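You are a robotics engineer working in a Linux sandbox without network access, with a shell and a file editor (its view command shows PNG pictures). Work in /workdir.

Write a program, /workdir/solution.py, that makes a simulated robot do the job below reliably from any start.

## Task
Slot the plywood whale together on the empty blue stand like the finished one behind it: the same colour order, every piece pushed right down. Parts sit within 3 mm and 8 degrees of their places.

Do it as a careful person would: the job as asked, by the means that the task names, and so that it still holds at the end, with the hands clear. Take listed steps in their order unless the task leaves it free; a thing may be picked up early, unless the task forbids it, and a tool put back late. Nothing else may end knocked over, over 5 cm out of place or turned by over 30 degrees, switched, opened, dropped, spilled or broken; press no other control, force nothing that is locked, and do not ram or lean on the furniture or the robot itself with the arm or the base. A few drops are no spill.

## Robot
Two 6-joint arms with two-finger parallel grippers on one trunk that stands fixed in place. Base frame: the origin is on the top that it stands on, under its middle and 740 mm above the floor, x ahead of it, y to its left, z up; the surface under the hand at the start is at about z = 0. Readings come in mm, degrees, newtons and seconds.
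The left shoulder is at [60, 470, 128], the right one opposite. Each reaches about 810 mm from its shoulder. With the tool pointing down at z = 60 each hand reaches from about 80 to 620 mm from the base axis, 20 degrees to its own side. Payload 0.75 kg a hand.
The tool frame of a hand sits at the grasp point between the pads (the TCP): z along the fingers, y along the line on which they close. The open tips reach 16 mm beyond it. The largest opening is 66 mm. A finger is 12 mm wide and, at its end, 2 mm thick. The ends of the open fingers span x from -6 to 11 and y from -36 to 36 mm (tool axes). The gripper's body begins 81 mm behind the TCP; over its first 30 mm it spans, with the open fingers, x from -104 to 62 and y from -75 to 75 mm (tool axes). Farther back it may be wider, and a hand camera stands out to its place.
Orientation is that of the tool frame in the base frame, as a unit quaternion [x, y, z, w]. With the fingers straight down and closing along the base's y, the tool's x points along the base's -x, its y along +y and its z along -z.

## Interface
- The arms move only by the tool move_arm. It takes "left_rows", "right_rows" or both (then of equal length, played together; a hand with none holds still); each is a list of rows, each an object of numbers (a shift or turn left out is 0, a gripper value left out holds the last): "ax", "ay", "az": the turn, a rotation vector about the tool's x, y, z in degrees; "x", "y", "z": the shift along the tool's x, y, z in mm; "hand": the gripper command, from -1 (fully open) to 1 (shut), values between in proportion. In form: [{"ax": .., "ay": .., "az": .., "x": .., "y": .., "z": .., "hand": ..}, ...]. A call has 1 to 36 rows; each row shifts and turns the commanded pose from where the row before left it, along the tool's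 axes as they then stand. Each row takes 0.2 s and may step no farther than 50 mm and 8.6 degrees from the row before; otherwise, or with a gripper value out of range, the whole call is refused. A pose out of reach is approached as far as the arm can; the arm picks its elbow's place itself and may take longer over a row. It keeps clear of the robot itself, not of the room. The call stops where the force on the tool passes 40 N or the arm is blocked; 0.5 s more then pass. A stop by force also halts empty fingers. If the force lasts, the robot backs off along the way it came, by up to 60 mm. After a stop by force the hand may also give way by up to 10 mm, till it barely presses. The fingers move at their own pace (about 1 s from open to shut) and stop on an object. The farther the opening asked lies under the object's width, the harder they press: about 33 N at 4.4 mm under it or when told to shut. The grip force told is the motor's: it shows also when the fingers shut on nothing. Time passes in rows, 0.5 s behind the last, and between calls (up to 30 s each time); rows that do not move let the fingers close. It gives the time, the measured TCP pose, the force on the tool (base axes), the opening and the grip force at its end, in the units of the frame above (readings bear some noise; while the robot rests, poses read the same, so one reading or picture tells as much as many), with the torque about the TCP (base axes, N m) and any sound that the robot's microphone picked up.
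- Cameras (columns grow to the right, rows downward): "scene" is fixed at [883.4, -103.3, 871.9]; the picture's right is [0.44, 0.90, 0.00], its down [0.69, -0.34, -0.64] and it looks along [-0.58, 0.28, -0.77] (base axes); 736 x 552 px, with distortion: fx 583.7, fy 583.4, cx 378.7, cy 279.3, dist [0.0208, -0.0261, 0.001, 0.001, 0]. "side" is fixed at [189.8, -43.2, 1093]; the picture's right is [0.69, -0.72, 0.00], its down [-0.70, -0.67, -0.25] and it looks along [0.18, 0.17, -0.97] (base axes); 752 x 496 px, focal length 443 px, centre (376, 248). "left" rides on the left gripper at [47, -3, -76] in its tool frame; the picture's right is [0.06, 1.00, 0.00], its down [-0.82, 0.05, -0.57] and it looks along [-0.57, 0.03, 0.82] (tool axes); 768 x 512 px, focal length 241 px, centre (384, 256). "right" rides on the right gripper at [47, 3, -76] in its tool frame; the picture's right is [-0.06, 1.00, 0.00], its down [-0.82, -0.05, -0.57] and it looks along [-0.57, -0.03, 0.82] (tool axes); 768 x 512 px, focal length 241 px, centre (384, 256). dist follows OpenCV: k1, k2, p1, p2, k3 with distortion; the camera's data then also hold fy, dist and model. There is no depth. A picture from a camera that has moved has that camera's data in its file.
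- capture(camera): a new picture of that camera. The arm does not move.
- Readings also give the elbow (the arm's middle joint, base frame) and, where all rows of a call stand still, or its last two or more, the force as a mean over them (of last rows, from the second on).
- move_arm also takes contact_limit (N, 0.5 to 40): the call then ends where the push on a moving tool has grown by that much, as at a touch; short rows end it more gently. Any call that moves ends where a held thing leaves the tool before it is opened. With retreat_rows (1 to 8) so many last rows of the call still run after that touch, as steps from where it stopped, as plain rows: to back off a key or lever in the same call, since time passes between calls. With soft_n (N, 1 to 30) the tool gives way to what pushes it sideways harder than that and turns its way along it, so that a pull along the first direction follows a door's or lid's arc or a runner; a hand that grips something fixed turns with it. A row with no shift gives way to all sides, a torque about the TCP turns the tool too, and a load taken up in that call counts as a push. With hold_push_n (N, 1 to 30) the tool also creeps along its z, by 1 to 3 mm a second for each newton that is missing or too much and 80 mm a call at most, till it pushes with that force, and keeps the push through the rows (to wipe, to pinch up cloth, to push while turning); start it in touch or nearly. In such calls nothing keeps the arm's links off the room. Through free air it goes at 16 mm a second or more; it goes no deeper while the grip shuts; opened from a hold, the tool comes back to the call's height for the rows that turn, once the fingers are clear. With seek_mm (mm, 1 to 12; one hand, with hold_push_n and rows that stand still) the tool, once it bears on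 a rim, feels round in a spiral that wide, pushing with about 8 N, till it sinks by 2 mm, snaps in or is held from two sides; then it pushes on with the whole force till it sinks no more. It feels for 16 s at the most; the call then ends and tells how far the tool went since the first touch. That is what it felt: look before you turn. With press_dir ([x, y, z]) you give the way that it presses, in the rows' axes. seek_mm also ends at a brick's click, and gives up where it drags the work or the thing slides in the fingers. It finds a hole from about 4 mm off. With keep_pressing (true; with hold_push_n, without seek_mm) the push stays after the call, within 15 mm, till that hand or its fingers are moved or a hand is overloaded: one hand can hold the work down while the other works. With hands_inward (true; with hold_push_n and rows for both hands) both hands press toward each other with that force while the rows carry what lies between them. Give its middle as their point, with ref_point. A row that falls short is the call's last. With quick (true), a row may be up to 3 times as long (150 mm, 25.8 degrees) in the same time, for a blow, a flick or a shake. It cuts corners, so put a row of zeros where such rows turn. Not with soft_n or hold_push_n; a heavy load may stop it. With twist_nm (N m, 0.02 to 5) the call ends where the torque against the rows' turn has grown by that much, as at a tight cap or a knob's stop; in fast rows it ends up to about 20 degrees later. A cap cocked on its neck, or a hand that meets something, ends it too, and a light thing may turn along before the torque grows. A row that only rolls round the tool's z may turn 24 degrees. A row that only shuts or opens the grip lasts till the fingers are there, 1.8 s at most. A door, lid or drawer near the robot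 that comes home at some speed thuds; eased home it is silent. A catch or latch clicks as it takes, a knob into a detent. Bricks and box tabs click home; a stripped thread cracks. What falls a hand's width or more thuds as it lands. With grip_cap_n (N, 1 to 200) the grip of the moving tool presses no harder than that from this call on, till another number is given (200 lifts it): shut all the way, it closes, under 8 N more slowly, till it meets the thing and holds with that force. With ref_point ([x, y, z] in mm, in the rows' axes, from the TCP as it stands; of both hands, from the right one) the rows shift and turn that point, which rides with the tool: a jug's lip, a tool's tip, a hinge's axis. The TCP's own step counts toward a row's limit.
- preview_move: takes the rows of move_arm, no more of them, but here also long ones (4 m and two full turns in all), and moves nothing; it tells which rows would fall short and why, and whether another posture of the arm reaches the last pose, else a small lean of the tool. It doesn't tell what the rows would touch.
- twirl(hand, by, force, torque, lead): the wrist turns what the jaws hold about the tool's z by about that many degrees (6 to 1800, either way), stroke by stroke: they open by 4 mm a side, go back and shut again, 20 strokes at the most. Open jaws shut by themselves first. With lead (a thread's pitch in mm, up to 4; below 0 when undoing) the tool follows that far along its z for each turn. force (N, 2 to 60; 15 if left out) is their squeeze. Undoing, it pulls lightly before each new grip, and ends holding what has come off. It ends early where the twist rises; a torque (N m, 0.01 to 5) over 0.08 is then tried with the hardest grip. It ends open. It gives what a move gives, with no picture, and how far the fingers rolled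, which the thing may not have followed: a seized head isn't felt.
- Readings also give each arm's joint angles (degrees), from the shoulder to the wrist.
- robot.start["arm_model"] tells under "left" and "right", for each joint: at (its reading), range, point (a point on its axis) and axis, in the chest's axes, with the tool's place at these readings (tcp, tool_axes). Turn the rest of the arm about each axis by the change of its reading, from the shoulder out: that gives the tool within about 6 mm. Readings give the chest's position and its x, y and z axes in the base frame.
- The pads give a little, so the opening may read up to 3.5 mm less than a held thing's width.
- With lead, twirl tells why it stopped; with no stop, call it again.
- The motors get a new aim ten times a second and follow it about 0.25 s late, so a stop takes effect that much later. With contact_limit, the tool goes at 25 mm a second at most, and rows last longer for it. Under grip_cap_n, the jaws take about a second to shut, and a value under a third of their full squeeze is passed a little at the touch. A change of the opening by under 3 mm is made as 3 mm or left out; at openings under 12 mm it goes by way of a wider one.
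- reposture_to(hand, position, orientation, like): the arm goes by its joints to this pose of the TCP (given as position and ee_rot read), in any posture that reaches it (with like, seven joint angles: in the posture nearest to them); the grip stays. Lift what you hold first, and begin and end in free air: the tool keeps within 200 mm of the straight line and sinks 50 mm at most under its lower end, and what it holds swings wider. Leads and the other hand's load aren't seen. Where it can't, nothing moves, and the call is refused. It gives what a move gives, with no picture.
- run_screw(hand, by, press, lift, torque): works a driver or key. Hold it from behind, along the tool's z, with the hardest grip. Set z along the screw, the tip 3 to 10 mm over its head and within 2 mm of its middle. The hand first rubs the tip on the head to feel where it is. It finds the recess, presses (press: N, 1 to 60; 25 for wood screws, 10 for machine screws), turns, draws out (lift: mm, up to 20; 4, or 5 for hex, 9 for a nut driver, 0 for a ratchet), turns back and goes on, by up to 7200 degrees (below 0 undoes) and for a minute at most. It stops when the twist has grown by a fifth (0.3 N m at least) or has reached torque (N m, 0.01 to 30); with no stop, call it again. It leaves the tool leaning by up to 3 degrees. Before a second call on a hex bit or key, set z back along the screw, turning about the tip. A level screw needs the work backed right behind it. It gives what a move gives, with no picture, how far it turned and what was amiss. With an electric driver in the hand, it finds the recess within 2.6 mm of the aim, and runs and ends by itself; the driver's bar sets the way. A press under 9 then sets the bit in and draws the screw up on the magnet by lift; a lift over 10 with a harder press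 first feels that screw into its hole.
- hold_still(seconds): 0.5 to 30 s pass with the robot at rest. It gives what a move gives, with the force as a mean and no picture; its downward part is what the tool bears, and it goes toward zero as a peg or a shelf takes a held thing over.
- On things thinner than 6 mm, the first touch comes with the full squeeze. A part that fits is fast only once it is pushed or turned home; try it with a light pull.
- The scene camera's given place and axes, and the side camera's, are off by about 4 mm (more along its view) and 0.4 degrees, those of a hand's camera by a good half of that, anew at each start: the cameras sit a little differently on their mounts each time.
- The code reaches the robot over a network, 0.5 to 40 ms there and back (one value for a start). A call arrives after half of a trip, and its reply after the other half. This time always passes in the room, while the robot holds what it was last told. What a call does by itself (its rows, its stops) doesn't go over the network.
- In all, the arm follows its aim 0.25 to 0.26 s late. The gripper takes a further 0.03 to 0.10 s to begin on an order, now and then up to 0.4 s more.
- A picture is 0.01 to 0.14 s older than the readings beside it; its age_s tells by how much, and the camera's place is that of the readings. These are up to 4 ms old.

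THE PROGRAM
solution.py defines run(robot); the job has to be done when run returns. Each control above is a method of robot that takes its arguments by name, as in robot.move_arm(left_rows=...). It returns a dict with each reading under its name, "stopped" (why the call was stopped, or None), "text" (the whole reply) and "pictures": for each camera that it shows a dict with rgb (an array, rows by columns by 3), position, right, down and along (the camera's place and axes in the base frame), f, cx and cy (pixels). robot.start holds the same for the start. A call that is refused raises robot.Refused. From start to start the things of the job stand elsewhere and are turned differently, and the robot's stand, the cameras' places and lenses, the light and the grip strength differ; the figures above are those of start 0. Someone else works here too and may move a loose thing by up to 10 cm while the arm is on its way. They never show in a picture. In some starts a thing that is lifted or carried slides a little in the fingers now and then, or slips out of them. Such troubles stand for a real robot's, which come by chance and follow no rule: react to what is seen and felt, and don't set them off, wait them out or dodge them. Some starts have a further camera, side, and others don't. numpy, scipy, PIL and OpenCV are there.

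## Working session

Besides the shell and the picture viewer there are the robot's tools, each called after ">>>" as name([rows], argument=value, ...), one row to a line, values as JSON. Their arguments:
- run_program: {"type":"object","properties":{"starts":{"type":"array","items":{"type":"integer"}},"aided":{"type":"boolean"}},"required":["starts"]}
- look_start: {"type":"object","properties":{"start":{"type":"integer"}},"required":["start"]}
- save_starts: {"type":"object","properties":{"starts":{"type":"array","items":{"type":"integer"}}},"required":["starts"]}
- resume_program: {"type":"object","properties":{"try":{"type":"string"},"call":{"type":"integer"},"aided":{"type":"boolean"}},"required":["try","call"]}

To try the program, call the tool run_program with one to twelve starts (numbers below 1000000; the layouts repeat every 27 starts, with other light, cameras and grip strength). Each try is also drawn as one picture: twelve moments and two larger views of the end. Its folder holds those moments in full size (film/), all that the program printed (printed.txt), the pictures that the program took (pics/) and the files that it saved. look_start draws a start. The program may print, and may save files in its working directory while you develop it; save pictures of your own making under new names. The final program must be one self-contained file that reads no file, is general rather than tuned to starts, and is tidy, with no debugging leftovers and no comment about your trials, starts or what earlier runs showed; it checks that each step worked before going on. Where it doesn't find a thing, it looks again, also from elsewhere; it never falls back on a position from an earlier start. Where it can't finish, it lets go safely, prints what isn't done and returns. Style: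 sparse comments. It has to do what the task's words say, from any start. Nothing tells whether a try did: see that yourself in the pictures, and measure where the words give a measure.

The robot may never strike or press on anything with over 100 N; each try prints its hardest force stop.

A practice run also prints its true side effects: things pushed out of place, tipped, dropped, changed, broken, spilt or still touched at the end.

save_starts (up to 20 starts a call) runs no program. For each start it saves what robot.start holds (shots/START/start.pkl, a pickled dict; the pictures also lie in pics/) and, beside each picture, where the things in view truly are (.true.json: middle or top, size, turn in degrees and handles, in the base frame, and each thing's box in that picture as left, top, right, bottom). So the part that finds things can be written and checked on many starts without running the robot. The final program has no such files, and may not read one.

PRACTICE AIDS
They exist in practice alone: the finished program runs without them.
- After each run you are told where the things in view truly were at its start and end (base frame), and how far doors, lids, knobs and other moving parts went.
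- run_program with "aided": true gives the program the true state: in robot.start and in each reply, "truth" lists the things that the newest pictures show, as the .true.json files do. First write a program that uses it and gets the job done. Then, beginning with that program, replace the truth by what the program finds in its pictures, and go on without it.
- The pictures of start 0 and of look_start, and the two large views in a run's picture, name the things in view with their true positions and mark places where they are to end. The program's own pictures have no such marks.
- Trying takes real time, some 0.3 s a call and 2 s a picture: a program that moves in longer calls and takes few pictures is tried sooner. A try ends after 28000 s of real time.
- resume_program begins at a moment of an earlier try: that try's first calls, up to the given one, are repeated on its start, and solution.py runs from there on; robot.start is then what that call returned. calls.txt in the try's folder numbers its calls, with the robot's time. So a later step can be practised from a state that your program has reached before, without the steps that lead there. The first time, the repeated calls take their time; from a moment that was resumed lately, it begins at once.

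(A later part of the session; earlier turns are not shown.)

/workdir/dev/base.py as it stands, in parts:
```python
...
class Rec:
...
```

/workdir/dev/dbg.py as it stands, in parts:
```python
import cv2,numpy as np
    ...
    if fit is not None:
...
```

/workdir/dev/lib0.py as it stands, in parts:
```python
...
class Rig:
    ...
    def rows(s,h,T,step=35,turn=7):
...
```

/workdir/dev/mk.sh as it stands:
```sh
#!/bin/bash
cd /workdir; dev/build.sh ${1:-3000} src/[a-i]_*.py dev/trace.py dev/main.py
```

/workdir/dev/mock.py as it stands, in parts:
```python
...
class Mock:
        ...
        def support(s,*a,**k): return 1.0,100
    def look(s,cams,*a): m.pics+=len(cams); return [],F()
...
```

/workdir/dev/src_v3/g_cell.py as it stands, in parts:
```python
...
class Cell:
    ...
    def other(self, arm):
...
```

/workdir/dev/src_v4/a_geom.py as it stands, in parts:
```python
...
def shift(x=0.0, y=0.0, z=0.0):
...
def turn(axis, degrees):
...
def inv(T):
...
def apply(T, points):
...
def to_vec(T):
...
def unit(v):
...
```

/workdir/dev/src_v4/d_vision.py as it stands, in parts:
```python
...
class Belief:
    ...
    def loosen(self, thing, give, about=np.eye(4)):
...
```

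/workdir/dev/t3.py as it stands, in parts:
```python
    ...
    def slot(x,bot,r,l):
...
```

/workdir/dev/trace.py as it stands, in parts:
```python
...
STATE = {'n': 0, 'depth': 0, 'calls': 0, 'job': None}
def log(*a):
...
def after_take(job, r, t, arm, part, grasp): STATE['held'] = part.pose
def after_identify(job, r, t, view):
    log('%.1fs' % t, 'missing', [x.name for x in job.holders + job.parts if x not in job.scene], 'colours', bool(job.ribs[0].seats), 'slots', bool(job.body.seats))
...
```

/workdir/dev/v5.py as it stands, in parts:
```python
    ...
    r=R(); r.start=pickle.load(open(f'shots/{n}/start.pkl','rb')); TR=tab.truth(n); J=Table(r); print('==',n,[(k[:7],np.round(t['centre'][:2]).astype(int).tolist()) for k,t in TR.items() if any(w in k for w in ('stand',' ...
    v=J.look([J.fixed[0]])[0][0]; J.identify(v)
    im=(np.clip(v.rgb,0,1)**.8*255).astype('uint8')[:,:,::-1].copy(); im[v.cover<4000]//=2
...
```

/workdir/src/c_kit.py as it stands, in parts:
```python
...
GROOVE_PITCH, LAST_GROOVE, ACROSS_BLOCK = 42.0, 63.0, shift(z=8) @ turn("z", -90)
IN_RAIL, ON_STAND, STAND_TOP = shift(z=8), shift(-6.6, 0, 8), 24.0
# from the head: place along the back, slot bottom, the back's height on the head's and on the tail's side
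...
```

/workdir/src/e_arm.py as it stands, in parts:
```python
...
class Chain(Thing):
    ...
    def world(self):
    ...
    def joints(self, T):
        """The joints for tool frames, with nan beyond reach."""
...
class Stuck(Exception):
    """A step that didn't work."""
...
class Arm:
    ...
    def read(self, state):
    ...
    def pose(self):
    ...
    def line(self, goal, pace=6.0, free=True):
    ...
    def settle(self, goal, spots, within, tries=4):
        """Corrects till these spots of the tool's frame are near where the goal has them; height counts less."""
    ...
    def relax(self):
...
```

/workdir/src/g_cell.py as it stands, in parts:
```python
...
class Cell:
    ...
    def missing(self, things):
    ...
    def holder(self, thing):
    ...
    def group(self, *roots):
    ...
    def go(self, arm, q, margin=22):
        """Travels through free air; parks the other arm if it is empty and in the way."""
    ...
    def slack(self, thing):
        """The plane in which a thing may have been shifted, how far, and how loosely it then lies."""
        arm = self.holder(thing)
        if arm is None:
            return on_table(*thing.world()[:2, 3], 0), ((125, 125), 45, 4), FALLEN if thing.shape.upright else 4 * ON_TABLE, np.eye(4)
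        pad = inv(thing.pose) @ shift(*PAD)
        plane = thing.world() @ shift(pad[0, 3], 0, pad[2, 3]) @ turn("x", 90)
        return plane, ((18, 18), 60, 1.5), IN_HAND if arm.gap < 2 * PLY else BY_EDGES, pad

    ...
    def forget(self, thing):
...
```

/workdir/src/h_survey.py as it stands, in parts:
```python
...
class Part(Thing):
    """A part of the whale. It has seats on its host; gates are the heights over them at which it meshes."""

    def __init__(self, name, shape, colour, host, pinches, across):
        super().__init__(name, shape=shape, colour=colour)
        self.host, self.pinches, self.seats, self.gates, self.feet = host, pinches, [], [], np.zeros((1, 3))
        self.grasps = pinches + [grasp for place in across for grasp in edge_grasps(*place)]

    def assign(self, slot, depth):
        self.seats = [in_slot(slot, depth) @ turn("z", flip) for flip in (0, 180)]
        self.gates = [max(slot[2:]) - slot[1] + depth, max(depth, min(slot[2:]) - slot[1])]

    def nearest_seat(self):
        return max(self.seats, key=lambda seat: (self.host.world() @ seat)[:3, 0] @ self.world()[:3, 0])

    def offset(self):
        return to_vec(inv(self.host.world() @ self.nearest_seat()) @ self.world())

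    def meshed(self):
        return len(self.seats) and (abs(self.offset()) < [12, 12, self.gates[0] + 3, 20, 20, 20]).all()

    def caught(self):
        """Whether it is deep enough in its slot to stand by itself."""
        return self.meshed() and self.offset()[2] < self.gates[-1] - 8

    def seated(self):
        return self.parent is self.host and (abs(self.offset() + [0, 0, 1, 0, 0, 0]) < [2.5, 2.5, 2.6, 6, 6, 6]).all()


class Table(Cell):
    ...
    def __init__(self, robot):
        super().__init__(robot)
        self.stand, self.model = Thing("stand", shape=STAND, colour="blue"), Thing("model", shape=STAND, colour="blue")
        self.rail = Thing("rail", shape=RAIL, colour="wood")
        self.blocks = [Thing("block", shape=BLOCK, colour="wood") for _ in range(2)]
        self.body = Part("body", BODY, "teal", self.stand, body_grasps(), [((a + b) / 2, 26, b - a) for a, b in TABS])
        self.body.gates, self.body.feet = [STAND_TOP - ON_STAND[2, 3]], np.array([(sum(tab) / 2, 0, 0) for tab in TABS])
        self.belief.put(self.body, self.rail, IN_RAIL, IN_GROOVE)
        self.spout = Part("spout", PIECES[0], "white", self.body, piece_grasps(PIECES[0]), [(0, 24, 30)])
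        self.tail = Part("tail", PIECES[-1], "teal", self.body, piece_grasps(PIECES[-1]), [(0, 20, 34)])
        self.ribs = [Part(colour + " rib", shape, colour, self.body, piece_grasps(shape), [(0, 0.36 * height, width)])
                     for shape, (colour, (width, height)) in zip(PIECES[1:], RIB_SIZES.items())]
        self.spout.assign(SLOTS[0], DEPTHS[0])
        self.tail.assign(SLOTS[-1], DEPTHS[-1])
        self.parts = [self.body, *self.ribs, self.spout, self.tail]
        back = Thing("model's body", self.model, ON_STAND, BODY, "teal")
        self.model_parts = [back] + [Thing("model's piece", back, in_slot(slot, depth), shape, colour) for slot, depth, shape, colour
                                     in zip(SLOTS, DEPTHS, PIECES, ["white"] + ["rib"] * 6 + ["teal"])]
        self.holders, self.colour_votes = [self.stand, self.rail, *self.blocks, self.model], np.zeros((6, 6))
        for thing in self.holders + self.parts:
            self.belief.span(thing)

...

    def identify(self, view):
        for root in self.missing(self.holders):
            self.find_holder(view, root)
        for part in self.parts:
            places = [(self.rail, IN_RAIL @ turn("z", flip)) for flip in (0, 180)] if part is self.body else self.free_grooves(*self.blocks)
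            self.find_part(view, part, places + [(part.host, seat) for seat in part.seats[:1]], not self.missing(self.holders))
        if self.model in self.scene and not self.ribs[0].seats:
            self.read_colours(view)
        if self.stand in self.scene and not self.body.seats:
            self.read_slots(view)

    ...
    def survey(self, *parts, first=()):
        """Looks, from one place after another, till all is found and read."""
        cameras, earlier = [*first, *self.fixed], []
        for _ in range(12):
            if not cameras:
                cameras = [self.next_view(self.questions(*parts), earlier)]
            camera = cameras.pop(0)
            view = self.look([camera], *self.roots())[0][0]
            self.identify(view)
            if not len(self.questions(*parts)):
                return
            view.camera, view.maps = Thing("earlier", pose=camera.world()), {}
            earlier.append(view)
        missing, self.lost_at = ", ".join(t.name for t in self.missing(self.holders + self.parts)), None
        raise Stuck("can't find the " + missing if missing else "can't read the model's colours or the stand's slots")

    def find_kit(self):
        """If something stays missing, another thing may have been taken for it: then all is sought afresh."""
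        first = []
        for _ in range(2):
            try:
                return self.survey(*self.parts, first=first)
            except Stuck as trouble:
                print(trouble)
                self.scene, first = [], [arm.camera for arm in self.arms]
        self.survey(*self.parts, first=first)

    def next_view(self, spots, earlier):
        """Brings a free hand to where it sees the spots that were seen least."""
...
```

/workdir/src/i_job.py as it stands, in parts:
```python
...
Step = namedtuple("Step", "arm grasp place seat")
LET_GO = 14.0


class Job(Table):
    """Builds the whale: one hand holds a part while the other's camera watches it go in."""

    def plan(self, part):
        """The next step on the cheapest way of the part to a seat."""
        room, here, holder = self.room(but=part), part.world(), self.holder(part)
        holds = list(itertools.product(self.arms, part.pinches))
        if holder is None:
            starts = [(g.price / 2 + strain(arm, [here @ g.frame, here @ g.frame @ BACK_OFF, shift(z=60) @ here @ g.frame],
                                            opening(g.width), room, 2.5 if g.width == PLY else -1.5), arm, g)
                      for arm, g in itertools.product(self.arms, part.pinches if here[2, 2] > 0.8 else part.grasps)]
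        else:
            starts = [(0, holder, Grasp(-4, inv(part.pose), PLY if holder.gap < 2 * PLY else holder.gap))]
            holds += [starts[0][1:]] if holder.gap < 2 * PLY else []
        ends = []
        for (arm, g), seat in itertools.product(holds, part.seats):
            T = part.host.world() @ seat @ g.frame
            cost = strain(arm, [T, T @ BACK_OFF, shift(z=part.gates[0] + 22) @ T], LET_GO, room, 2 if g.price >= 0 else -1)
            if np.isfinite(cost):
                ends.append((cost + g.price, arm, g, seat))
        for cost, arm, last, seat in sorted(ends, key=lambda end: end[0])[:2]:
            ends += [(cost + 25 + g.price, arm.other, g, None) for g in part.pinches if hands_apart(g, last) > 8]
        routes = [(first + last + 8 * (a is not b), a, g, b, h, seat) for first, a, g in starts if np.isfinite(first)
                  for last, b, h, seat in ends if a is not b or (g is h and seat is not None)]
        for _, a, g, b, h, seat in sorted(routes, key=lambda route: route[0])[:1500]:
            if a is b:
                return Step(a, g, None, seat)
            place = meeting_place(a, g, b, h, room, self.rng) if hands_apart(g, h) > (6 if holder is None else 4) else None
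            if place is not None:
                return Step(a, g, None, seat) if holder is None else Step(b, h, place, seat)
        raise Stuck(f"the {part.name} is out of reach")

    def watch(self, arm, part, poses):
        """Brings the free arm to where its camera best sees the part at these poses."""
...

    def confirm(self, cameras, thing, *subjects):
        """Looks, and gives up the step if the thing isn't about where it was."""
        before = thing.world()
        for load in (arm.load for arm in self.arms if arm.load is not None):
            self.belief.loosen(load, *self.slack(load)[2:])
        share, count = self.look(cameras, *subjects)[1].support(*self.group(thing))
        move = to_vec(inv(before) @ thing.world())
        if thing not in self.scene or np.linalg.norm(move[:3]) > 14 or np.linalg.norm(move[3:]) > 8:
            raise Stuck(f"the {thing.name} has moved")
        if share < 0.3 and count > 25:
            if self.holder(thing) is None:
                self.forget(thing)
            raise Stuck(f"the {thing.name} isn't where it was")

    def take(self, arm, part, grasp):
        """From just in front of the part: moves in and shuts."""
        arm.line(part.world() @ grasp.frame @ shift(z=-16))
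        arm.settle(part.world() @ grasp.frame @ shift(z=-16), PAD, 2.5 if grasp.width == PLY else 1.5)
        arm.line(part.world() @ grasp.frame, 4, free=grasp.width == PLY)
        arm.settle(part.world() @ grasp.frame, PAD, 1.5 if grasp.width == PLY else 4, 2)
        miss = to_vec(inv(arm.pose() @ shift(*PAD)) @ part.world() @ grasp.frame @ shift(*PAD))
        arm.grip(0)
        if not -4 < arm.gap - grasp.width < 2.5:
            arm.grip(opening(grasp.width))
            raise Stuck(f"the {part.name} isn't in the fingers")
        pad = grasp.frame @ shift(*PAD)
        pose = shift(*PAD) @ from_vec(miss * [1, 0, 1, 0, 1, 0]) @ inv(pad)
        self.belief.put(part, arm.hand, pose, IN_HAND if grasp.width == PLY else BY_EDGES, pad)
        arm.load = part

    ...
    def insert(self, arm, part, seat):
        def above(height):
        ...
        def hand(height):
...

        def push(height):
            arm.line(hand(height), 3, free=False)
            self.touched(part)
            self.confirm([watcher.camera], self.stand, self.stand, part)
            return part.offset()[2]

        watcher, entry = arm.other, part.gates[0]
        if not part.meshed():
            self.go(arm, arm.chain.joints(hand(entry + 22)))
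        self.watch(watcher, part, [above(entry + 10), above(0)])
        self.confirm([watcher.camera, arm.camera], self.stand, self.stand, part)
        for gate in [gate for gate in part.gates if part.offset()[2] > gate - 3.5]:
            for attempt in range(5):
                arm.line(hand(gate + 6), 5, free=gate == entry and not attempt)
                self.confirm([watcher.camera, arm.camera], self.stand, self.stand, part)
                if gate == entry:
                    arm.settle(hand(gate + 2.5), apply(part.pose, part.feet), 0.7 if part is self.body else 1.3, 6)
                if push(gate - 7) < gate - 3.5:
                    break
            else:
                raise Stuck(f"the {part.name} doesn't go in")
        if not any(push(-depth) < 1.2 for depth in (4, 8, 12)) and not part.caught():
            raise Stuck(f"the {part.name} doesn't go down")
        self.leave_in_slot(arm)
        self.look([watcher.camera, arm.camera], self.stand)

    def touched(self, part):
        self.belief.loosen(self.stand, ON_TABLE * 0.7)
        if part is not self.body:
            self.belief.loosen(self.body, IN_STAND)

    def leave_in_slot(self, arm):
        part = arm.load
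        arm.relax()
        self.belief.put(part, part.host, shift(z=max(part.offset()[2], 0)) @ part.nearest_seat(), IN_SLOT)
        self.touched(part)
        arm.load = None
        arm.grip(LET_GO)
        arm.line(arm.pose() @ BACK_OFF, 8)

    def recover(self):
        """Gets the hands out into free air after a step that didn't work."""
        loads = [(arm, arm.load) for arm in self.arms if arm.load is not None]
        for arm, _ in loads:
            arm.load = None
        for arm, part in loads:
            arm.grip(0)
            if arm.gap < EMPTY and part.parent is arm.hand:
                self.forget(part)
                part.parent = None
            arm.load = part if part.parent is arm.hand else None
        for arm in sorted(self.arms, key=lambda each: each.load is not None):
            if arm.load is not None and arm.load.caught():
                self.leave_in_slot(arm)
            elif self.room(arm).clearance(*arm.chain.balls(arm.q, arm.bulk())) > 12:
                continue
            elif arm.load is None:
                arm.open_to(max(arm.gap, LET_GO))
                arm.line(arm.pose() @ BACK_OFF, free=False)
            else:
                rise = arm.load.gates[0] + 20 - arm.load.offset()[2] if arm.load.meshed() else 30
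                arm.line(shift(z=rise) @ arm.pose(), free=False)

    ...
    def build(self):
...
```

```bash
cd /workdir; python3 - <<'E'
def sub(f,a,b,n=1):
    t=open(f).read(); assert t.count(a)>=1,(f,a); open(f,'w').write(t.replace(a,b) if n==0 else t.replace(a,b,n))
h='src/h_survey.py'; j='src/i_job.py'; g='src/g_cell.py'
sub(h,'''It has seats on its host; gates are the heights over them at which it meshes."""''','''It has seats on its host, and gates: the spans of height over them in which it may catch."""''')
sub(h,'''        self.gates = [max(slot[2:]) - slot[1] + depth, max(depth, min(slot[2:]) - slot[1])]
''','''        entry = max(slot[2:]) - slot[1] + depth
        self.gates = [(entry, entry - 7), (depth, min(slot[2:]) - slot[1] - 8)]
        self.feet = np.array([(0, 0, 0), (0, 0, depth)])

    @property
    def entry(self):
        return self.gates[0][0]
''')
sub(h,'self.gates[0] + 3, 20','self.entry + 3, 20')
sub(h,'self.offset()[2] < self.gates[-1] - 8','self.offset()[2] < self.gates[-1][1] + 3')
sub(h,'''(abs(self.offset() + [0, 0, 1, 0, 0, 0]) < [2.5, 2.5, 2.6, 6, 6, 6]).all()''','''(abs(self.offset() + [0, 0, 1, 0, 0, 0]) < [2.5, 2.5, 3.2, 6, 6, 6]).all()''')
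sub(h,'''self.body.gates, self.body.feet = [STAND_TOP - ON_STAND[2, 3]], np''','''self.body.gates, self.body.feet = [(TAB_DEPTH, TAB_DEPTH - 8)], np''')
sub('src/c_kit.py','''IN_RAIL, ON_STAND, STAND_TOP = shift(z=8), shift(-6.6, 0, 8), 24.0''','''STAND_TOP, TAB_DEPTH = 24.0, 16.0
IN_RAIL, ON_STAND = shift(z=8), shift(-6.6, 0, STAND_TOP - TAB_DEPTH)''')
sub(h,'    def identify(self, view):','    def identify(self, view, fallen):')
sub(h,'not self.missing(self.holders))','fallen and not self.missing(self.holders))')
sub(h,'self.identify(view)','self.identify(view, self.lost_at is not None or len(earlier) > 4)')
sub(g,'((18, 18), 60, 1.5)','((44, 44), 60, 2)')
sub(j,'shift(z=part.gates[0] + 22)','shift(z=part.entry + 22)')
sub(j,'arm.load.gates[0] + 20','arm.load.entry + 20')
t=open(j).read(); i=t.index('    def confirm('); k=t.index('    def take(')
t=t[:i]+'''    def confirm(self, cameras, thing, *subjects):
        """Looks, and gives up the step unless the thing, and a held subject, show about where they were."""
        before, loads = thing.world(), [arm.load for arm in self.arms if arm.load is not None]
        for load in loads:
            self.belief.loosen(load, *self.slack(load)[2:])
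        fit = self.look(cameras, *subjects)[1]
        move = to_vec(inv(before) @ thing.world())
        if thing not in self.scene or np.linalg.norm(move[:3]) > 14 or np.linalg.norm(move[3:]) > 8:
            raise Stuck(f"the {thing.name} has moved")
        for each in [thing, *loads]:
            share, count = fit.support(*self.group(each))
            if share < 0.3 and count > 25:
                if each not in loads:
                    self.forget(each)
                raise Stuck(f"the {each.name} isn't where it was")

'''+t[k:]
i=t.index('        def push(height):'); k=t.index('    def touched(')
t=t[:i]+'''        def push(height):
            """Lowers the part by short steps as long as it follows, and looks how high it then is."""
            start = max(part.offset()[2], height)
            for z in np.linspace(start, height, int((start - height) / 13) + 2)[1:]:
                arm.line(hand(z), 3, free=False)
                if part.offset()[2] > z + 4:
                    break
            self.touched(part)
            self.confirm([watcher.camera], self.stand, self.stand, part)
            return part.offset()[2]

        def pass_gate(top, bottom, free):
            arm.line(hand(top + 5), 5, free)
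            self.confirm([watcher.camera, arm.camera], self.stand, self.stand, part)
            arm.settle(hand(top + 2.5), apply(part.pose, part.feet), 0.7 if part is self.body else 1.3, 6 if top == part.entry else 3)
            return push(bottom) < bottom + 3

        watcher = arm.other
        if not part.meshed():
            self.go(arm, arm.chain.joints(hand(part.entry + 22)))
        self.watch(watcher, part, [above(part.entry + 10), above(0)])
        self.confirm([watcher.camera, arm.camera], self.stand, self.stand, part)
        for top, bottom in part.gates:
            if part.offset()[2] > bottom + 3 and not any(pass_gate(top, bottom, top == part.entry and not k) for k in range(5)):
                raise Stuck(f"the {part.name} doesn't go in")
        for beyond, enough in ((4, 1.2), (8, 2.2), (11, 2.2)):
            if push(-beyond) < enough:
                break
        self.leave_in_slot(arm)
        self.look([watcher.camera, arm.camera], self.stand)

'''+t[k:]
open(j,'w').write(t)
sub(j,'shift(z=max(part.offset()[2], 0)) @ part.nearest_seat()','shift(z=height if height > 2.2 else 0) @ part.nearest_seat()')
sub(j,'''        part = arm.load
        arm.relax()
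''','''        part, height = arm.load, arm.load.offset()[2]
        arm.relax()
''')
sub(j,'''        raise Stuck(f"the {part.name} is out of reach")
''','''        raise OutOfReach(f"the {part.name} is out of reach")
''')
sub(j,'''LET_GO = 14.0
''','''LET_GO = 14.0


class OutOfReach(Stuck):
    """There is no way for a part as things stand."""
''')
sub(j,'''                print(trouble)
                worked = False
''','''                print(trouble)
                worked = False
                if isinstance(trouble, OutOfReach) and self.holder(part) is None:
                    break
''')
sub('dev/trace.py','def after_identify(job, r, t, view):','def after_identify(job, r, t, view, *a):')
sub('dev/v4.py','J.identify(v)','J.identify(v,False)'); sub('dev/v5.py','J.identify(v)','J.identify(v,False)')
E
cat > dev/chaos.py <<'E'


# ---- practice only: staged drops and displaced beliefs
CHAOS = {'rng': None, 'drops': {}, 'moves': {}}
class Recorder(Recorder):
    def __getattr__(s, name):
        plain = super().__getattr__(name)
        if name != 'move_arm': return plain
        def call(**k):
            job = STATE['job']; key = next(iter(k)); rows = k[key]; arm = job.arms[key.startswith('r')]; rng = CHAOS['rng']
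            if arm.load is not None and arm.other.load is None and arm.load.name in CHAOS['drops'] and 'hand' not in rows[0] and not arm.load.meshed():
                CHAOS['drops'][arm.load.name] -= len(rows)
                if CHAOS['drops'][arm.load.name] < 0:
                    cut = max(1, len(rows) + CHAOS['drops'].pop(arm.load.name))
                    r = plain(**{key: rows[:cut]}); log('CHAOS drop', arm.load.name, r[arm.name + '_position'])
                    plain(**{key: [{'hand': 1 - (arm.gap + 7) / 33}]}); r = dict(plain(**{key: [{'hand': 1.0}]})); r['stopped'] = 'staged drop'
                    return r
            return plain(**k)
        return call
def displaced(name):
    f = getattr(Job, name)
    def g(job, arm, part, *a):
        if CHAOS['moves'].pop((name, part.name), None):
            rng = CHAOS['rng']; root = job.stand if name == 'insert' else part.parent or part
            d = unit(rng.normal(size=2)) * rng.uniform(30, 100); p = root.pose[:2, 3]; yaw = rng.normal(0, 10)
            root.pose = shift(*(p + d)) @ turn('z', yaw) @ shift(*-p) @ root.pose; log('CHAOS move', root.name, d, yaw)
        return f(job, arm, part, *a)
    setattr(Job, name, g)
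_install = install
def install():
    _install(); displaced('pick'); displaced('insert')
_init = Job.__init__
def init(job, robot):
    _init(job, robot); rng = CHAOS['rng'] = np.random.default_rng(int(abs(robot.start['pictures']['scene']['position'][0]) * 1000) + SEED)
    names = [p.name for p in job.parts]
    CHAOS['drops'] = {n: int(rng.integers(12, 60)) for n in rng.choice(names[1:] if not BODY_DROP else names[:1], DROPS, replace=False)}
    CHAOS['moves'] = {(rng.choice(['pick', 'insert']), n): 1 for n in rng.choice(names, MOVES, replace=False)}
    log('CHAOS', CHAOS['drops'], list(CHAOS['moves']))
Job.__init__ = init
E
cat > dev/mkc.sh <<'E'
#!/bin/bash
# mkc.sh drops moves [bodydrop] [seed]
cd /workdir; echo "DROPS, MOVES, BODY_DROP, SEED = $1, $2, ${3:-0}, ${4:-0}" > /tmp/cfg.py; dev/build.sh 5000 src/[a-i]_*.py dev/trace.py /tmp/cfg.py dev/chaos.py dev/main.py
E
chmod +x dev/mkc.sh; dev/mk.sh 4000; timeout 300 python3 dev/mock.py 0 --blind | tail -5; dev/mkc.sh 3 0;  timeout 300 python3 dev/mock.py 0 --blind | tail -8
```

```text
1817 solution.py
1427:    """Builds the whale: one hand holds a part while the other's camera watches it go in."""
The whale is finished.
real 17 cpu 19 calls 235
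calls 235 rows 2627 pics 137 time 16.900650024414062
1857 solution.py
1427:    """Builds the whale: one hand holds a part while the other's camera watches it go in."""
the left arm was stopped: staged drop
the right arm was stopped: staged drop
the left arm was stopped: staged drop
The whale is finished.
real 18 cpu 20 calls 247
calls 247 rows 2658 pics 137 time 17.95767617225647
```

>>> run_program(starts=[0,3,10,13], aided=true)

```text
start 0: the program ran to its end; ended at 2143 s after 826 calls; force stops 0; side effects: whale orange on the floor; whale green is still touched; picture: runs/014_start0/film.png
truly, at the start (base frame, mm): blue whale stand middle [260.0, 80.0, 12.0], turned 89.0 degrees; whale body middle [137.0, 146.0, 78.0], turned 71.0 degrees; red whale rib middle [351.0, -196.0, 61.0], turned 56.0 degrees; orange whale rib middle [292.0, 304.0, 60.0], turned 59.0 degrees; yellow whale rib middle [335.0, 376.0, 58.0], turned 59.0 degrees; green whale rib middle [304.0, -265.0, 54.0], turned 56.0 degrees; blue whale rib middle [270.0, 268.0, 48.0], turned 59.0 degrees; purple whale rib middle [375.0, -161.0, 43.0], turned 56.0 degrees; whale tail middle [327.0, -230.0, 43.0], turned 56.0 degrees; whale spout middle [313.0, 340.0, 43.0], turned 59.0 degrees; grooved block middle [339.0, -213.0, 11.0], turned 56.0 degrees; grooved block middle [302.0, 322.0, 11.0], turned 59.0 degrees; grooved rail middle [132.0, 131.0, 11.0], turned 71.0 degrees; finished whale model middle [52.0, -210.0, 92.0], turned 124.0 degrees
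truly, at the end (base frame, mm): blue whale stand middle [261.0, 80.0, 12.0], turned 89.0 degrees; whale body middle [259.0, 90.0, 78.0], turned 89.0 degrees; red whale rib middle [257.0, 14.0, 95.0], turned -92.0 degrees; orange whale rib middle [714.0, 261.0, -737.0], turned 81.0 degrees; yellow whale rib middle [258.0, 70.0, 92.0], turned 88.0 degrees; green whale rib middle [285.0, -448.0, 231.0], turned 93.0 degrees; blue whale rib middle [400.0, 202.0, 24.0], turned 74.0 degrees; purple whale rib middle [260.0, 154.0, 77.0], turned 89.0 degrees; whale tail middle [259.0, 210.0, 147.0], turned 89.0 degrees; whale spout middle [255.0, -16.0, 137.0], turned 89.0 degrees; grooved block middle [302.0, 322.0, 11.0], turned 59.0 degrees; grooved block middle [340.0, -212.0, 11.0], turned 56.0 degrees; finished whale model middle [52.0, -210.0, 92.0], turned 124.0 degrees; grooved rail middle [132.0, 131.0, 11.0], turned 71.0 degrees
the left arm was stopped: staged drop
the blue rib has moved
the blue rib is out of reach
the right arm was stopped: staged drop
the green rib isn't where it was
the green rib is out of reach
the left arm was stopped: staged drop
can't find the orange rib, blue rib
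can't find the orange rib
can't find the orange rib
can't find the orange rib
can't find the orange rib, blue rib
the orange rib isn't where it was
can't find the orange rib, blue rib
the orange rib isn't where it was
can't find the orange rib
can't find the orange rib, blue rib
can't find the orange rib
can't find the orange rib, blue rib
can't find the orange rib, blue rib
the blue rib is out of reach
the green rib has moved
the green rib has moved
the green rib doesn't go in
the stand isn't where it was
the stand isn't where it was
the stand isn't where it was
the right arm can't reach
the right arm can't reach
the right arm can't reach
the right arm can't reach
the right arm can't reach
the right arm can't reach
the right arm can't reach
Not in place: body, red rib, orange rib, yellow rib, green rib, blue rib, purple rib, spout, tail
real 2066 cpu 332 calls 826

start 3: the program ran to its end; ended at 889 s after 423 calls; force stops 0; side effects: none; picture: runs/014_start3/film.png
truly, at the start (base frame, mm): blue whale stand middle [297.0, -10.0, 12.0], turned 74.0 degrees; whale body middle [137.0, 20.0, 78.0], turned 106.0 degrees; red whale rib middle [131.0, -244.0, 61.0], turned 115.0 degrees; orange whale rib middle [379.0, 226.0, 60.0], turned 90.0 degrees; yellow whale rib middle [379.0, 310.0, 58.0], turned 90.0 degrees; green whale rib middle [167.0, -320.0, 54.0], turned 115.0 degrees; blue whale rib middle [379.0, 184.0, 48.0], turned 90.0 degrees; purple whale rib middle [113.0, -206.0, 43.0], turned 115.0 degrees; whale tail middle [149.0, -282.0, 43.0], turned 115.0 degrees; whale spout middle [379.0, 268.0, 43.0], turned 90.0 degrees; grooved block middle [379.0, 247.0, 11.0], turned 90.0 degrees; grooved rail middle [141.0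, 5.0, 11.0], turned 106.0 degrees; grooved block middle [140.0, -263.0, 11.0], turned 115.0 degrees; finished whale model middle [-89.0, -228.0, 92.0], turned 121.0 degrees
truly, at the end (base frame, mm): blue whale stand middle [298.0, -11.0, 12.0], turned 74.0 degrees; whale body middle [300.0, -2.0, 78.0], turned 74.0 degrees; red whale rib middle [279.0, -74.0, 95.0], turned 74.0 degrees; orange whale rib middle [287.0, -48.0, 94.0], turned 73.0 degrees; yellow whale rib middle [375.0, -9.0, 3.0], turned 33.0 degrees; green whale rib middle [302.0, 6.0, 88.0], turned 78.0 degrees; blue whale rib middle [310.0, 33.0, 82.0], turned 74.0 degrees; purple whale rib middle [318.0, 60.0, 77.0], turned 74.0 degrees; whale tail middle [334.0, 114.0, 147.0], turned 74.0 degrees; whale spout middle [271.0, -103.0, 137.0], turned 74.0 degrees; grooved block middle [380.0, 247.0, 11.0], turned 88.0 degrees; grooved block middle [140.0, -263.0, 11.0], turned 115.0 degrees
the right arm was stopped: staged drop
the green rib has moved
the left arm was stopped: staged drop
the yellow rib is out of reach
the right arm was stopped: staged drop
the yellow rib is out of reach
the yellow rib is out of reach
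Not in place: yellow rib
real 737 cpu 82 calls 423

start 10: the program ran to its end; ended at 790 s after 369 calls; force stops 0; side effects: none; picture: runs/014_start10/film.png
truly, at the start (base frame, mm): blue whale stand middle [128.0, 20.0, 12.0], turned 83.0 degrees; whale body middle [298.0, -25.0, 78.0], turned -89.0 degrees; red whale rib middle [54.0, 240.0, 61.0], turned -87.0 degrees; orange whale rib middle [119.0, -233.0, 60.0], turned -57.0 degrees; yellow whale rib middle [165.0, -303.0, 58.0], turned -57.0 degrees; green whale rib middle [50.0, 324.0, 54.0], turned -87.0 degrees; blue whale rib middle [96.0, -198.0, 48.0], turned -57.0 degrees; purple whale rib middle [56.0, 198.0, 43.0], turned -87.0 degrees; whale tail middle [52.0, 282.0, 43.0], turned -87.0 degrees; whale spout middle [142.0, -268.0, 43.0], turned -57.0 degrees; finished whale model middle [365.0, 300.0, 92.0], turned -66.0 degrees; grooved rail middle [298.0, -9.0, 11.0], turned -89.0 degrees; grooved block middle [130.0, -250.0, 11.0], turned -57.0 degrees; grooved block middle [53.0, 261.0, 11.0], turned -87.0 degrees
truly, at the end (base frame, mm): blue whale stand middle [128.0, 20.0, 12.0], turned 83.0 degrees; whale body middle [129.0, 30.0, 78.0], turned 83.0 degrees; red whale rib middle [120.0, -45.0, 95.0], turned 83.0 degrees; orange whale rib middle [124.0, -18.0, 94.0], turned -97.0 degrees; yellow whale rib middle [127.0, 10.0, 92.0], turned -96.0 degrees; green whale rib middle [130.0, 38.0, 88.0], turned -97.0 degrees; blue whale rib middle [133.0, 66.0, 82.0], turned 83.0 degrees; purple whale rib middle [137.0, 94.0, 77.0], turned -97.0 degrees; whale tail middle [9.0, 223.0, 23.0], turned -177.0 degrees; whale spout middle [116.0, -75.0,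 137.0], turned -96.0 degrees; finished whale model middle [365.0, 300.0, 92.0], turned -66.0 degrees; grooved block middle [130.0, -251.0, 11.0], turned -57.0 degrees; grooved block middle [53.0, 263.0, 11.0], turned -87.0 degrees
the right arm was stopped: staged drop
the left arm was stopped: staged drop
the tail is out of reach
the tail is out of reach
the tail is out of reach
Not in place: tail
real 628 cpu 55 calls 369

start 13: the program ran to its end; ended at 2014 s after 823 calls; force stops 0; side effects: whale blue is still touched; whale spout is still touched; picture: runs/014_start13/film.png
truly, at the start (base frame, mm): blue whale stand middle [156.0, -40.0, 12.0], turned -86.0 degrees; whale body middle [290.0, 1.0, 78.0], turned -71.0 degrees; red whale rib middle [80.0, 190.0, 61.0], turned -110.0 degrees; orange whale rib middle [51.0, -246.0, 60.0], turned -94.0 degrees; yellow whale rib middle [45.0, -330.0, 58.0], turned -94.0 degrees; green whale rib middle [109.0, 269.0, 54.0], turned -110.0 degrees; blue whale rib middle [54.0, -204.0, 48.0], turned -94.0 degrees; purple whale rib middle [66.0, 151.0, 43.0], turned -110.0 degrees; whale tail middle [94.0, 230.0, 43.0], turned -110.0 degrees; whale spout middle [48.0, -288.0, 43.0], turned -94.0 degrees; grooved rail middle [285.0, 16.0, 11.0], turned -71.0 degrees; grooved block middle [87.0, 210.0, 11.0], turned -110.0 degrees; grooved block middle [49.0, -267.0, 11.0], turned -94.0 degrees; finished whale model middle [422.0, 321.0, 92.0], turned -48.0 degrees
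truly, at the end (base frame, mm): blue whale stand middle [158.0, -34.0, 12.0], turned -86.0 degrees; whale body middle [115.0, -132.0, 51.0], turned -84.0 degrees; red whale rib middle [90.0, -59.0, 58.0], turned 96.0 degrees; orange whale rib middle [75.0, -12.0, 3.0], turned 120.0 degrees; yellow whale rib middle [96.0, -115.0, 55.0], turned -83.0 degrees; green whale rib middle [100.0, -142.0, 54.0], turned -83.0 degrees; blue whale rib middle [309.0, -447.0, 237.0], turned 94.0 degrees; purple whale rib middle [122.0, -196.0, 47.0], turned -84.0 degrees; whale tail middle [57.0, -260.0, 58.0], turned 95.0 degrees; whale spout middle [44.0, -34.0, 69.0], turned 95.0 degrees; finished whale model middle [422.0, 321.0, 92.0], turned -48.0 degrees; grooved block middle [49.0, -268.0, 11.0], turned -94.0 degrees; grooved block middle [88.0, 212.0, 11.0], turned -110.0 degrees
the right arm was stopped: staged drop
the purple rib is out of reach
the right arm was stopped: staged drop
the blue rib is out of reach
the right arm was stopped: staged drop
the orange rib is out of reach
the blue rib doesn't go in
the blue rib doesn't go in
the stand isn't where it was
the blue rib doesn't go in
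the blue rib doesn't go in
the stand isn't where it was
can't find the stand, body, red rib, yellow rib, green rib, purple rib, spout, tail
can't find the stand, body, red rib, yellow rib, green rib, purple rib, spout, tail
can't find the stand, body, red rib, yellow rib, green rib, purple rib, spout, tail
can't find the stand, body, red rib, yellow rib, green rib, purple rib, spout, tail
can't find the stand, body, red rib, yellow rib, green rib, purple rib, spout, tail
no place to put the blue rib down
no place to put the blue rib down
Not in place: body, red rib, orange rib, yellow rib, green rib, blue rib, purple rib, spout, tail
real 2730 cpu 402 calls 823
```

```bash
cd /workdir; python3 dev/sum.py 014 | cut -c1-420; grep -h CHAOS runs/014_*/log.txt | cut -c1-140
```

```text
== runs/014_start0
  survey views 0 looks 11 []
  body   Pl Il | z 20 7 0.6 0.5 | F 7
  purple Pl Il | z 69 58 38 20 -0.3 -0.0 | F 9
  blue   Pl Il [112 TEXT None clock: 255.2 | left_position: [320.0, 222.1, 215.4] | left_ee_ro] [113 STUCK the left arm was stopped: staged drop] [114 forget blue rib] [114 survey blue rib] v Pl [122 forget blue rib] [122 STUCK the blue rib has moved] [122 survey blue rib] v v [128 STUCK the blue rib is out of reach] | z  | F 3
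  green  Pr [131 forget blue rib] H [142 STUCK the right arm was stopped: staged drop] [143 forget green rib] [143 survey green rib] Pr [150 forget green rib] [150 STUCK the green rib isn't where it was] [150 survey green rib] [151 STUCK the green rib is out of reach] | z  | F 4
  yellow Pl Il | z 99 85 52 33 -3.0 -2.1 | F 4
  orange Pl Il [202 TEXT None clock: 422.0 | left_position: [361.2, 316.2, 306.2] | left_ee_ro] [203 TEXT None clock: 422.9 | left_position: [361.3, 316.7, 306.4] | left_ee_ro] [203 STUCK the left arm was stopped: staged drop] [204 TEXT None clock: 423.7 | left_position: [361.3, 316.6, 306.5] | left_ee_ro] [204 forget orange rib] [204 survey orange rib] v v v v v v v v [227 forget blue rib] v v [232 forget blue rib] 
  red    Pr Ir | z 106 93 56 40 0.1 -0.5 | F 8
  spout  Pl Il | z 39 29 25 7 -0.3 -0.2 | F 14
  tail   Pl Il | z 40 28 24 7 -0.5 0.1 0.1 | F 14
  body    | z  | F 0
  purple  | z  | F 0
  blue   [603 survey blue rib] v v v v v v v v v v [629 STUCK can't find the orange rib, blue rib] [629 survey blue rib] v v v v v [642 STUCK the blue rib is out of reach] | z -0.1 0.1 -0.1 0.0 -0.0 -0.0 -0.0 -0.0 -0.0 -0.0 -0.0 -0.0 -0.0 -0.0 0.1 0.1 0.1 0.1 | F 6
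  green  Pr [646 forget blue rib] H [658 STUCK the green rib has moved] H [667 STUCK the green rib has moved] H Il [735 STUCK the green rib doesn't go in] Il [761 forget stand] [761 STUCK the stand isn't where it was] [764 survey green rib] Il [792 forget stand] [792 STUCK the stand isn't where it was] [795 survey green rib] H Ir [814 forget stand] [814 STUCK the stand isn't where it was] [816 STUCK the right arm can
== runs/014_start10
  survey views 0 looks 12 []
  body   Pr Ir | z 19 8 -0.5 -0.2 | F 11
  purple Pl Il | z 71 58 40 21 -0.1 0.1 | F 6
  blue   Pr H Il | z 83 70 45 25 0.6 0.6 | F 5
  green  Pl Il | z 89 79 50 31 -0.5 -0.4 | F 5
  yellow Pr Ir | z 98 85 51 34 -3.5 -3.4 | F 11
  orange Pr Ir [247 STUCK the right arm was stopped: staged drop] [248 forget orange rib] [248 survey orange rib] | z  | F 2
  red    Pl Il | z 101 93 58 39 -0.0 0.2 | F 12
  spout  Pr Ir | z 40 31 23 6 -0.9 -0.6 | F 9
  tail   Pl Il [346 TEXT None clock: 727.3 | left_position: [82.0, 198.5, 229.3] | left_ee_rot] [347 STUCK the left arm was stopped: staged drop] [348 forget tail] [348 survey tail] [349 STUCK the tail is out of reach] | z  | F 4
  body    | z  | F 0
  purple  | z  | F 0
  blue    | z  | F 0
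  green   | z  | F 0
  yellow  | z  | F 0
  orange  | z  | F 0
  red     | z  | F 0
  spout   | z  | F 0
  tail   [357 STUCK the tail is out of reach] | z  | F 1
  body    | z  | F 0
  purple  | z  | F 0
  blue    | z  | F 0
  green   | z  | F 0
  yellow  | z  | F 0
  orange  | z  | F 0
  red     | z  | F 0
  spout   | z  | F 0
  tail   [361 STUCK the tail is out of reach] | z  | F 2
== runs/014_start13
  survey views 0 looks 12 []
  body   Pl Il | z 20 9 0.2 0.1 | F 7
  purple Pl H Ir [90 TEXT None clock: 239.8 | left_position: [184.8, -34.1, 374.5] | left_ee_ro] [91 STUCK the right arm was stopped: staged drop] [92 forget purple rib] [92 survey purple rib] [94 STUCK the purple rib is out of reach] | z  | F 7
  blue   Pr Ir [109 STUCK the right arm was stopped: staged drop] [110 forget blue rib] [110 survey blue rib] [111 STUCK the blue rib is out of reach] | z  | F 3
  green  Pl Il | z 92 82 48 31 -0.6 -0.5 | F 17
  yellow Pr Ir | z 100 87 52 33 -2.7 -2.8 | F 6
  orange Pr Ir [206 TEXT None clock: 462.9 | left_position: [162.8, 60.2, 169.5] | left_ee_rot] [207 STUCK the right arm was stopped: staged drop] [208 forget orange rib] [208 survey orange rib] [210 forget blue rib] v v [216 STUCK the orange rib is out of reach] | z  | F 4
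  red    Pl Il | z 104 93 57 39 -0.0 -0.1 | F 6
  spout  Pr Ir | z 44 30 20 6 -1.0 -0.1 | F 10
  tail   Pl H Ir | z 40 28 23 7 -0.4 -0.2 -0.2 | F 5
  body    | z  | F 0
  purple Pr H H Ir | z 70 59 39 20 -1.2 -1.1 | F 7
  blue   Pr H H Ir [504 STUCK the blue rib doesn't go in] Ir [550 STUCK the blue rib doesn't go in] Ir [581 forget stand] [581 STUCK the stand isn't where it was] [584 survey blue rib] Ir [628 STUCK the blue rib doesn't go in] Ir [673 STUCK the blue rib doesn't go in] Ir [679 forget stand] [679 STUCK the stand isn't where it was] [682 survey blue rib] v v v v v v v v v v [707 STUCK can't find the stand, body, red rib
== runs/014_start3
  survey views 0 looks 12 []
  body   Pl Il | z 21 6 0.7 0.5 | F 10
  purple Pr H Il | z 68 58 39 19 -0.3 0.1 | F 6
  blue   Pl Il | z 82 68 44 22 -2.2 -1.8 | F 6
  green  Pr Ir [168 TEXT None clock: 379.8 | left_position: [300.6, 449.1, 271.9] | left_ee_ro] [169 STUCK the right arm was stopped: staged drop] [170 forget green rib] [170 survey green rib] Pr [175 STUCK the green rib has moved] Pr H Il | z 91 79 49 29 -1.6 -0.5 | F 8
  yellow Pl Il [243 STUCK the left arm was stopped: staged drop] [244 forget yellow rib] [244 survey yellow rib] [245 STUCK the yellow rib is out of reach] | z  | F 5
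  orange Pl Il | z 101 90 57 37 0.2 -0.0 | F 13
  red    Pr Ir [300 STUCK the right arm was stopped: staged drop] [301 forget red rib] [301 survey red rib] | z  | F 3
  spout  Pl Il | z 41 28 19 11 21 9 0.5 -0.4 | F 14
  tail   Pr H Il | z 42 28 23 9 -0.3 0.1 0.4 | F 8
  body    | z  | F 0
  purple  | z  | F 0
  blue    | z  | F 0
  green   | z  | F 0
  yellow [412 STUCK the yellow rib is out of reach] | z  | F 0
  orange  | z  | F 0
  red     | z  | F 0
  spout   | z  | F 0
  tail    | z  | F 6
  body    | z  | F 0
  purple  | z  | F 0
  blue    | z  | F 0
  green   | z  | F 0
  yellow [416 STUCK the yellow rib is out of reach] | z  | F 0
  orange  | z  | F 0
  red     | z  | F 0
  spout   | z  | F 0
  tail    | z  | F 4
  0  CHAOS {np.str_('blue rib'): 24, np.str_('green rib'): 27, np.str_('orange rib'): 26} []
111     CHAOS drop blue rib [318.8, 222.3, 215.0]
140     CHAOS drop green rib [273.6, -227.1, 149.1]
201     CHAOS drop orange rib [361.1, 316.4, 305.7]
  0  CHAOS {np.str_('tail'): 31, np.str_('yellow rib'): 57, np.str_('orange rib'): 34} []
245     CHAOS drop orange rib [116.3, -23.1, 257.4]
345     CHAOS drop tail [82.0, 199.4, 229.4]
  0  CHAOS {np.str_('purple rib'): 57, np.str_('orange rib'): 45, np.str_('blue rib'): 36} []
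 89     CHAOS drop purple rib [183.1, -80.3, 339.5]
107     CHAOS drop blue rib [133.3, -80.2, 207.8]
205     CHAOS drop orange rib [103.0, -58.6, 288.1]
  0  CHAOS {np.str_('red rib'): 35, np.str_('yellow rib'): 39, np.str_('green rib'): 36} []
167     CHAOS drop green rib [272.7, -15.6, 265.5]
241     CHAOS drop yellow rib [282.8, -6.5, 252.6]
298     CHAOS drop red rib [263.4, -66.9, 262.4]
```

View /workdir/runs/014_start13/film.png

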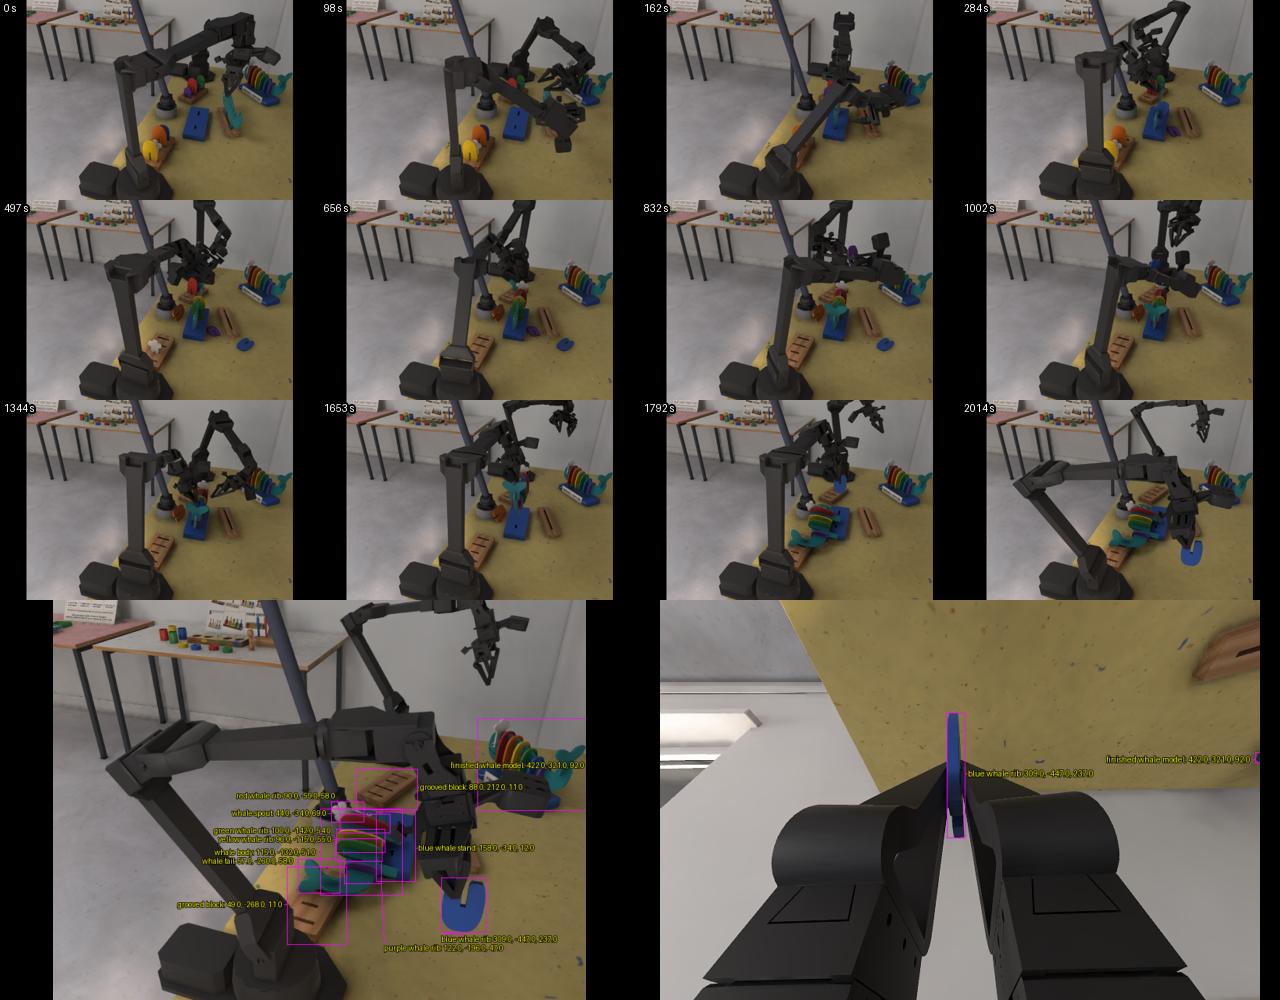

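```bash
cd /workdir; cat > dev/sl.py <<'E'
import sys,re,glob,numpy as np
for d in sorted(sum([glob.glob(f'runs/{a}*') for a in sys.argv[1:]],[])):
    out=[]; last=np.zeros(6); gaps=[]
    for l in open(d+'/log.txt'):
        if re.search(r' take ',l): last=np.zeros(6)
        m=re.search(r'^\s*(\d+)\s+(\w+).* sup .*\[([^\]]*)\]( lean.*)?\s*$',l)
        if m and ('hand' in l or ' off ' not in l):
            v=np.array(m[3].split(),float); dv=v-last; last=v
            if np.hypot(dv[0],dv[2])>4 or abs(dv[4])>6: out.append('%s %s %s'%(m[1],m[2],dv[[0,2,4]].round().astype(int)))
    print(d[5:],out)
E
python3 dev/sl.py 011 012 013; cat > dev/tr.py <<'E'
exec(open('dev/base.py').read())
# tr.py run name calls...
r=Rec(sys.argv[1]); name=sys.argv[2]; last=None
for i,(n,k,rep,p) in enumerate(r.log):
    for t in rep.get('truth',[]):
        if name in t['name'] and 'stand' not in t['name'] or t['name']==name:
            c=np.array(t['centre'])
            if last is None or np.linalg.norm(c-last)>4: print(i+1,t['name'],c,t['yaw'],t.get('size'),t.get('tilt'))
            last=c
E
python3 dev/tr.py 014_start0 "blue" | head; python3 dev/tr.py 014_start0 green | head -5;  python3 dev/tr.py 014_start13 purple | head; python3 - <<'E'
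import pickle
l=pickle.load(open('/workdir/runs/014_start3/rec.pkl','rb'))[0]
print([x[2]['truth'][0] for x in l if x[2].get('truth')][-1])
for x in l[166:169]: print(x[2]['text'][-300:])
E
```

```text
011_start0 ['319 orange [-5 -1  2]']
011_start11 []
011_start17 ['335 red [ 3  6 10]']
011_start3 []
012_start1 []
012_start12 []
012_start13 []
012_start2 ['72 purple [ 4  2 -2]', '232 orange [4 3 0]', '280 red [ 3  5 11]']
012_start4 []
012_start7 []
013_start10 []
013_start14 []
013_start24 []
013_start31 ['275 red [-12 -16   2]', '277 red [-16 -15   1]', '296 red [-16 -19  -3]']
013_start39 ['231 yellow [ 0  3 -9]', '302 red [4 3 8]']
013_start6 []
013_start8 []
013_start9 ['158 yellow [11  4 -9]']
1 blue whale rib [270. 268.  48.] 59.0 [6.0, 49.0, 81.0] 0
109 blue whale rib [271. 266.  72.] 60.0 [6.0, 49.0, 81.0] 0
110 blue whale rib [272. 265. 107.] 60.0 [6.0, 49.0, 81.0] 1
111 blue whale rib [338. 219. 187.] 75.0 [6.0, 49.0, 81.0] 6
112 blue whale rib [394. 204.  36.] 74.0 [6.0, 49.0, 81.0] 70
113 blue whale rib [400. 202.  24.] 74.0 [6.0, 49.0, 81.0] 91
1 green whale rib [ 304. -265.   54.] 56.0 [6.0, 53.0, 91.0] 0
138 green whale rib [ 305. -262.   77.] 56.0 [6.0, 53.0, 91.0] 0
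139 green whale rib [ 306. -260.  113.] 56.0 [6.0, 53.0, 91.0] 0
140 green whale rib [ 246. -229.  104.] 82.0 [6.0, 53.0, 91.0] 34
141 green whale rib [ 233. -309.   11.] -5.0 [6.0, 53.0, 91.0] 94
1 purple whale rib [ 66. 151.  43.] -110.0 [6.0, 44.0, 70.0] 0
74 purple whale rib [ 66. 151.  64.] -110.0 [6.0, 44.0, 70.0] 0
75 purple whale rib [ 66. 152.  98.] -110.0 [6.0, 44.0, 70.0] 1
76 purple whale rib [191. -64. 318.] 175.0 [6.0, 44.0, 70.0] 13
90 purple whale rib [236. -44.  32.] 156.0 [6.0, 44.0, 70.0] 90
91 purple whale rib [235. -66.   3.] 32.0 [6.0, 44.0, 70.0] 90
362 purple whale rib [235. -64.  24.] -47.0 [6.0, 44.0, 70.0] 90
363 purple whale rib [235. -64.  59.] -7.0 [6.0, 44.0, 70.0] 90
364 purple whale rib [193. -37. 332.] -45.0 [6.0, 44.0, 70.0] 17
377 purple whale rib [174.  -9. 329.] 11.0 [6.0, 44.0, 70.0] 5
{'name': 'blue whale stand', 'centre': [298.0, -11.0, 12.0], 'size': [220.0, 90.0, 24.0], 'yaw': 74.0, 'tilt': 0, 'foot_top_z': [0.0, 24.0]}
ger_gap: 4.8
right_grasp_force: 21.7
right_joint angles: [77.4, 28.8, 0.0, 47.5, -33.5, 101.0, 80.9]
right_elbow: [103.1, -278.0, 361.9]
right joints allow a turn about the tool's z of: [90.0, -250.0]
chest position: [-0.0, -0.1, 127.9]
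chest axes: [[1.0, 0.0, 0.0], [0.0, 1.0, 0.0], [0.0, 0.0, 1.0]]
0
right_grasp_force: 0.0
right_joint angles: [77.4, 28.9, 0.0, 47.3, -33.5, 101.0, 81.3]
right_elbow: [103.1, -278.0, 361.9]
right joints allow a turn about the tool's z of: [90.0, -250.0]
chest position: [-0.0, -0.1, 127.9]
chest axes: [[1.0, 0.0, 0.0], [0.0, 1.0, 0.0], [0.0, 0.0, 1.0]]
heard: thud
ger_gap: 0.0
right_grasp_force: 17.2
right_joint angles: [77.4, 28.9, 0.0, 47.3, -33.7, 101.0, 81.3]
right_elbow: [103.1, -278.0, 361.9]
right joints allow a turn about the tool's z of: [90.0, -250.0]
chest position: [-0.0, -0.1, 127.9]
chest axes: [[1.0, 0.0, 0.0], [0.0, 1.0, 0.0], [0.0, 0.0, 1.0]]
```

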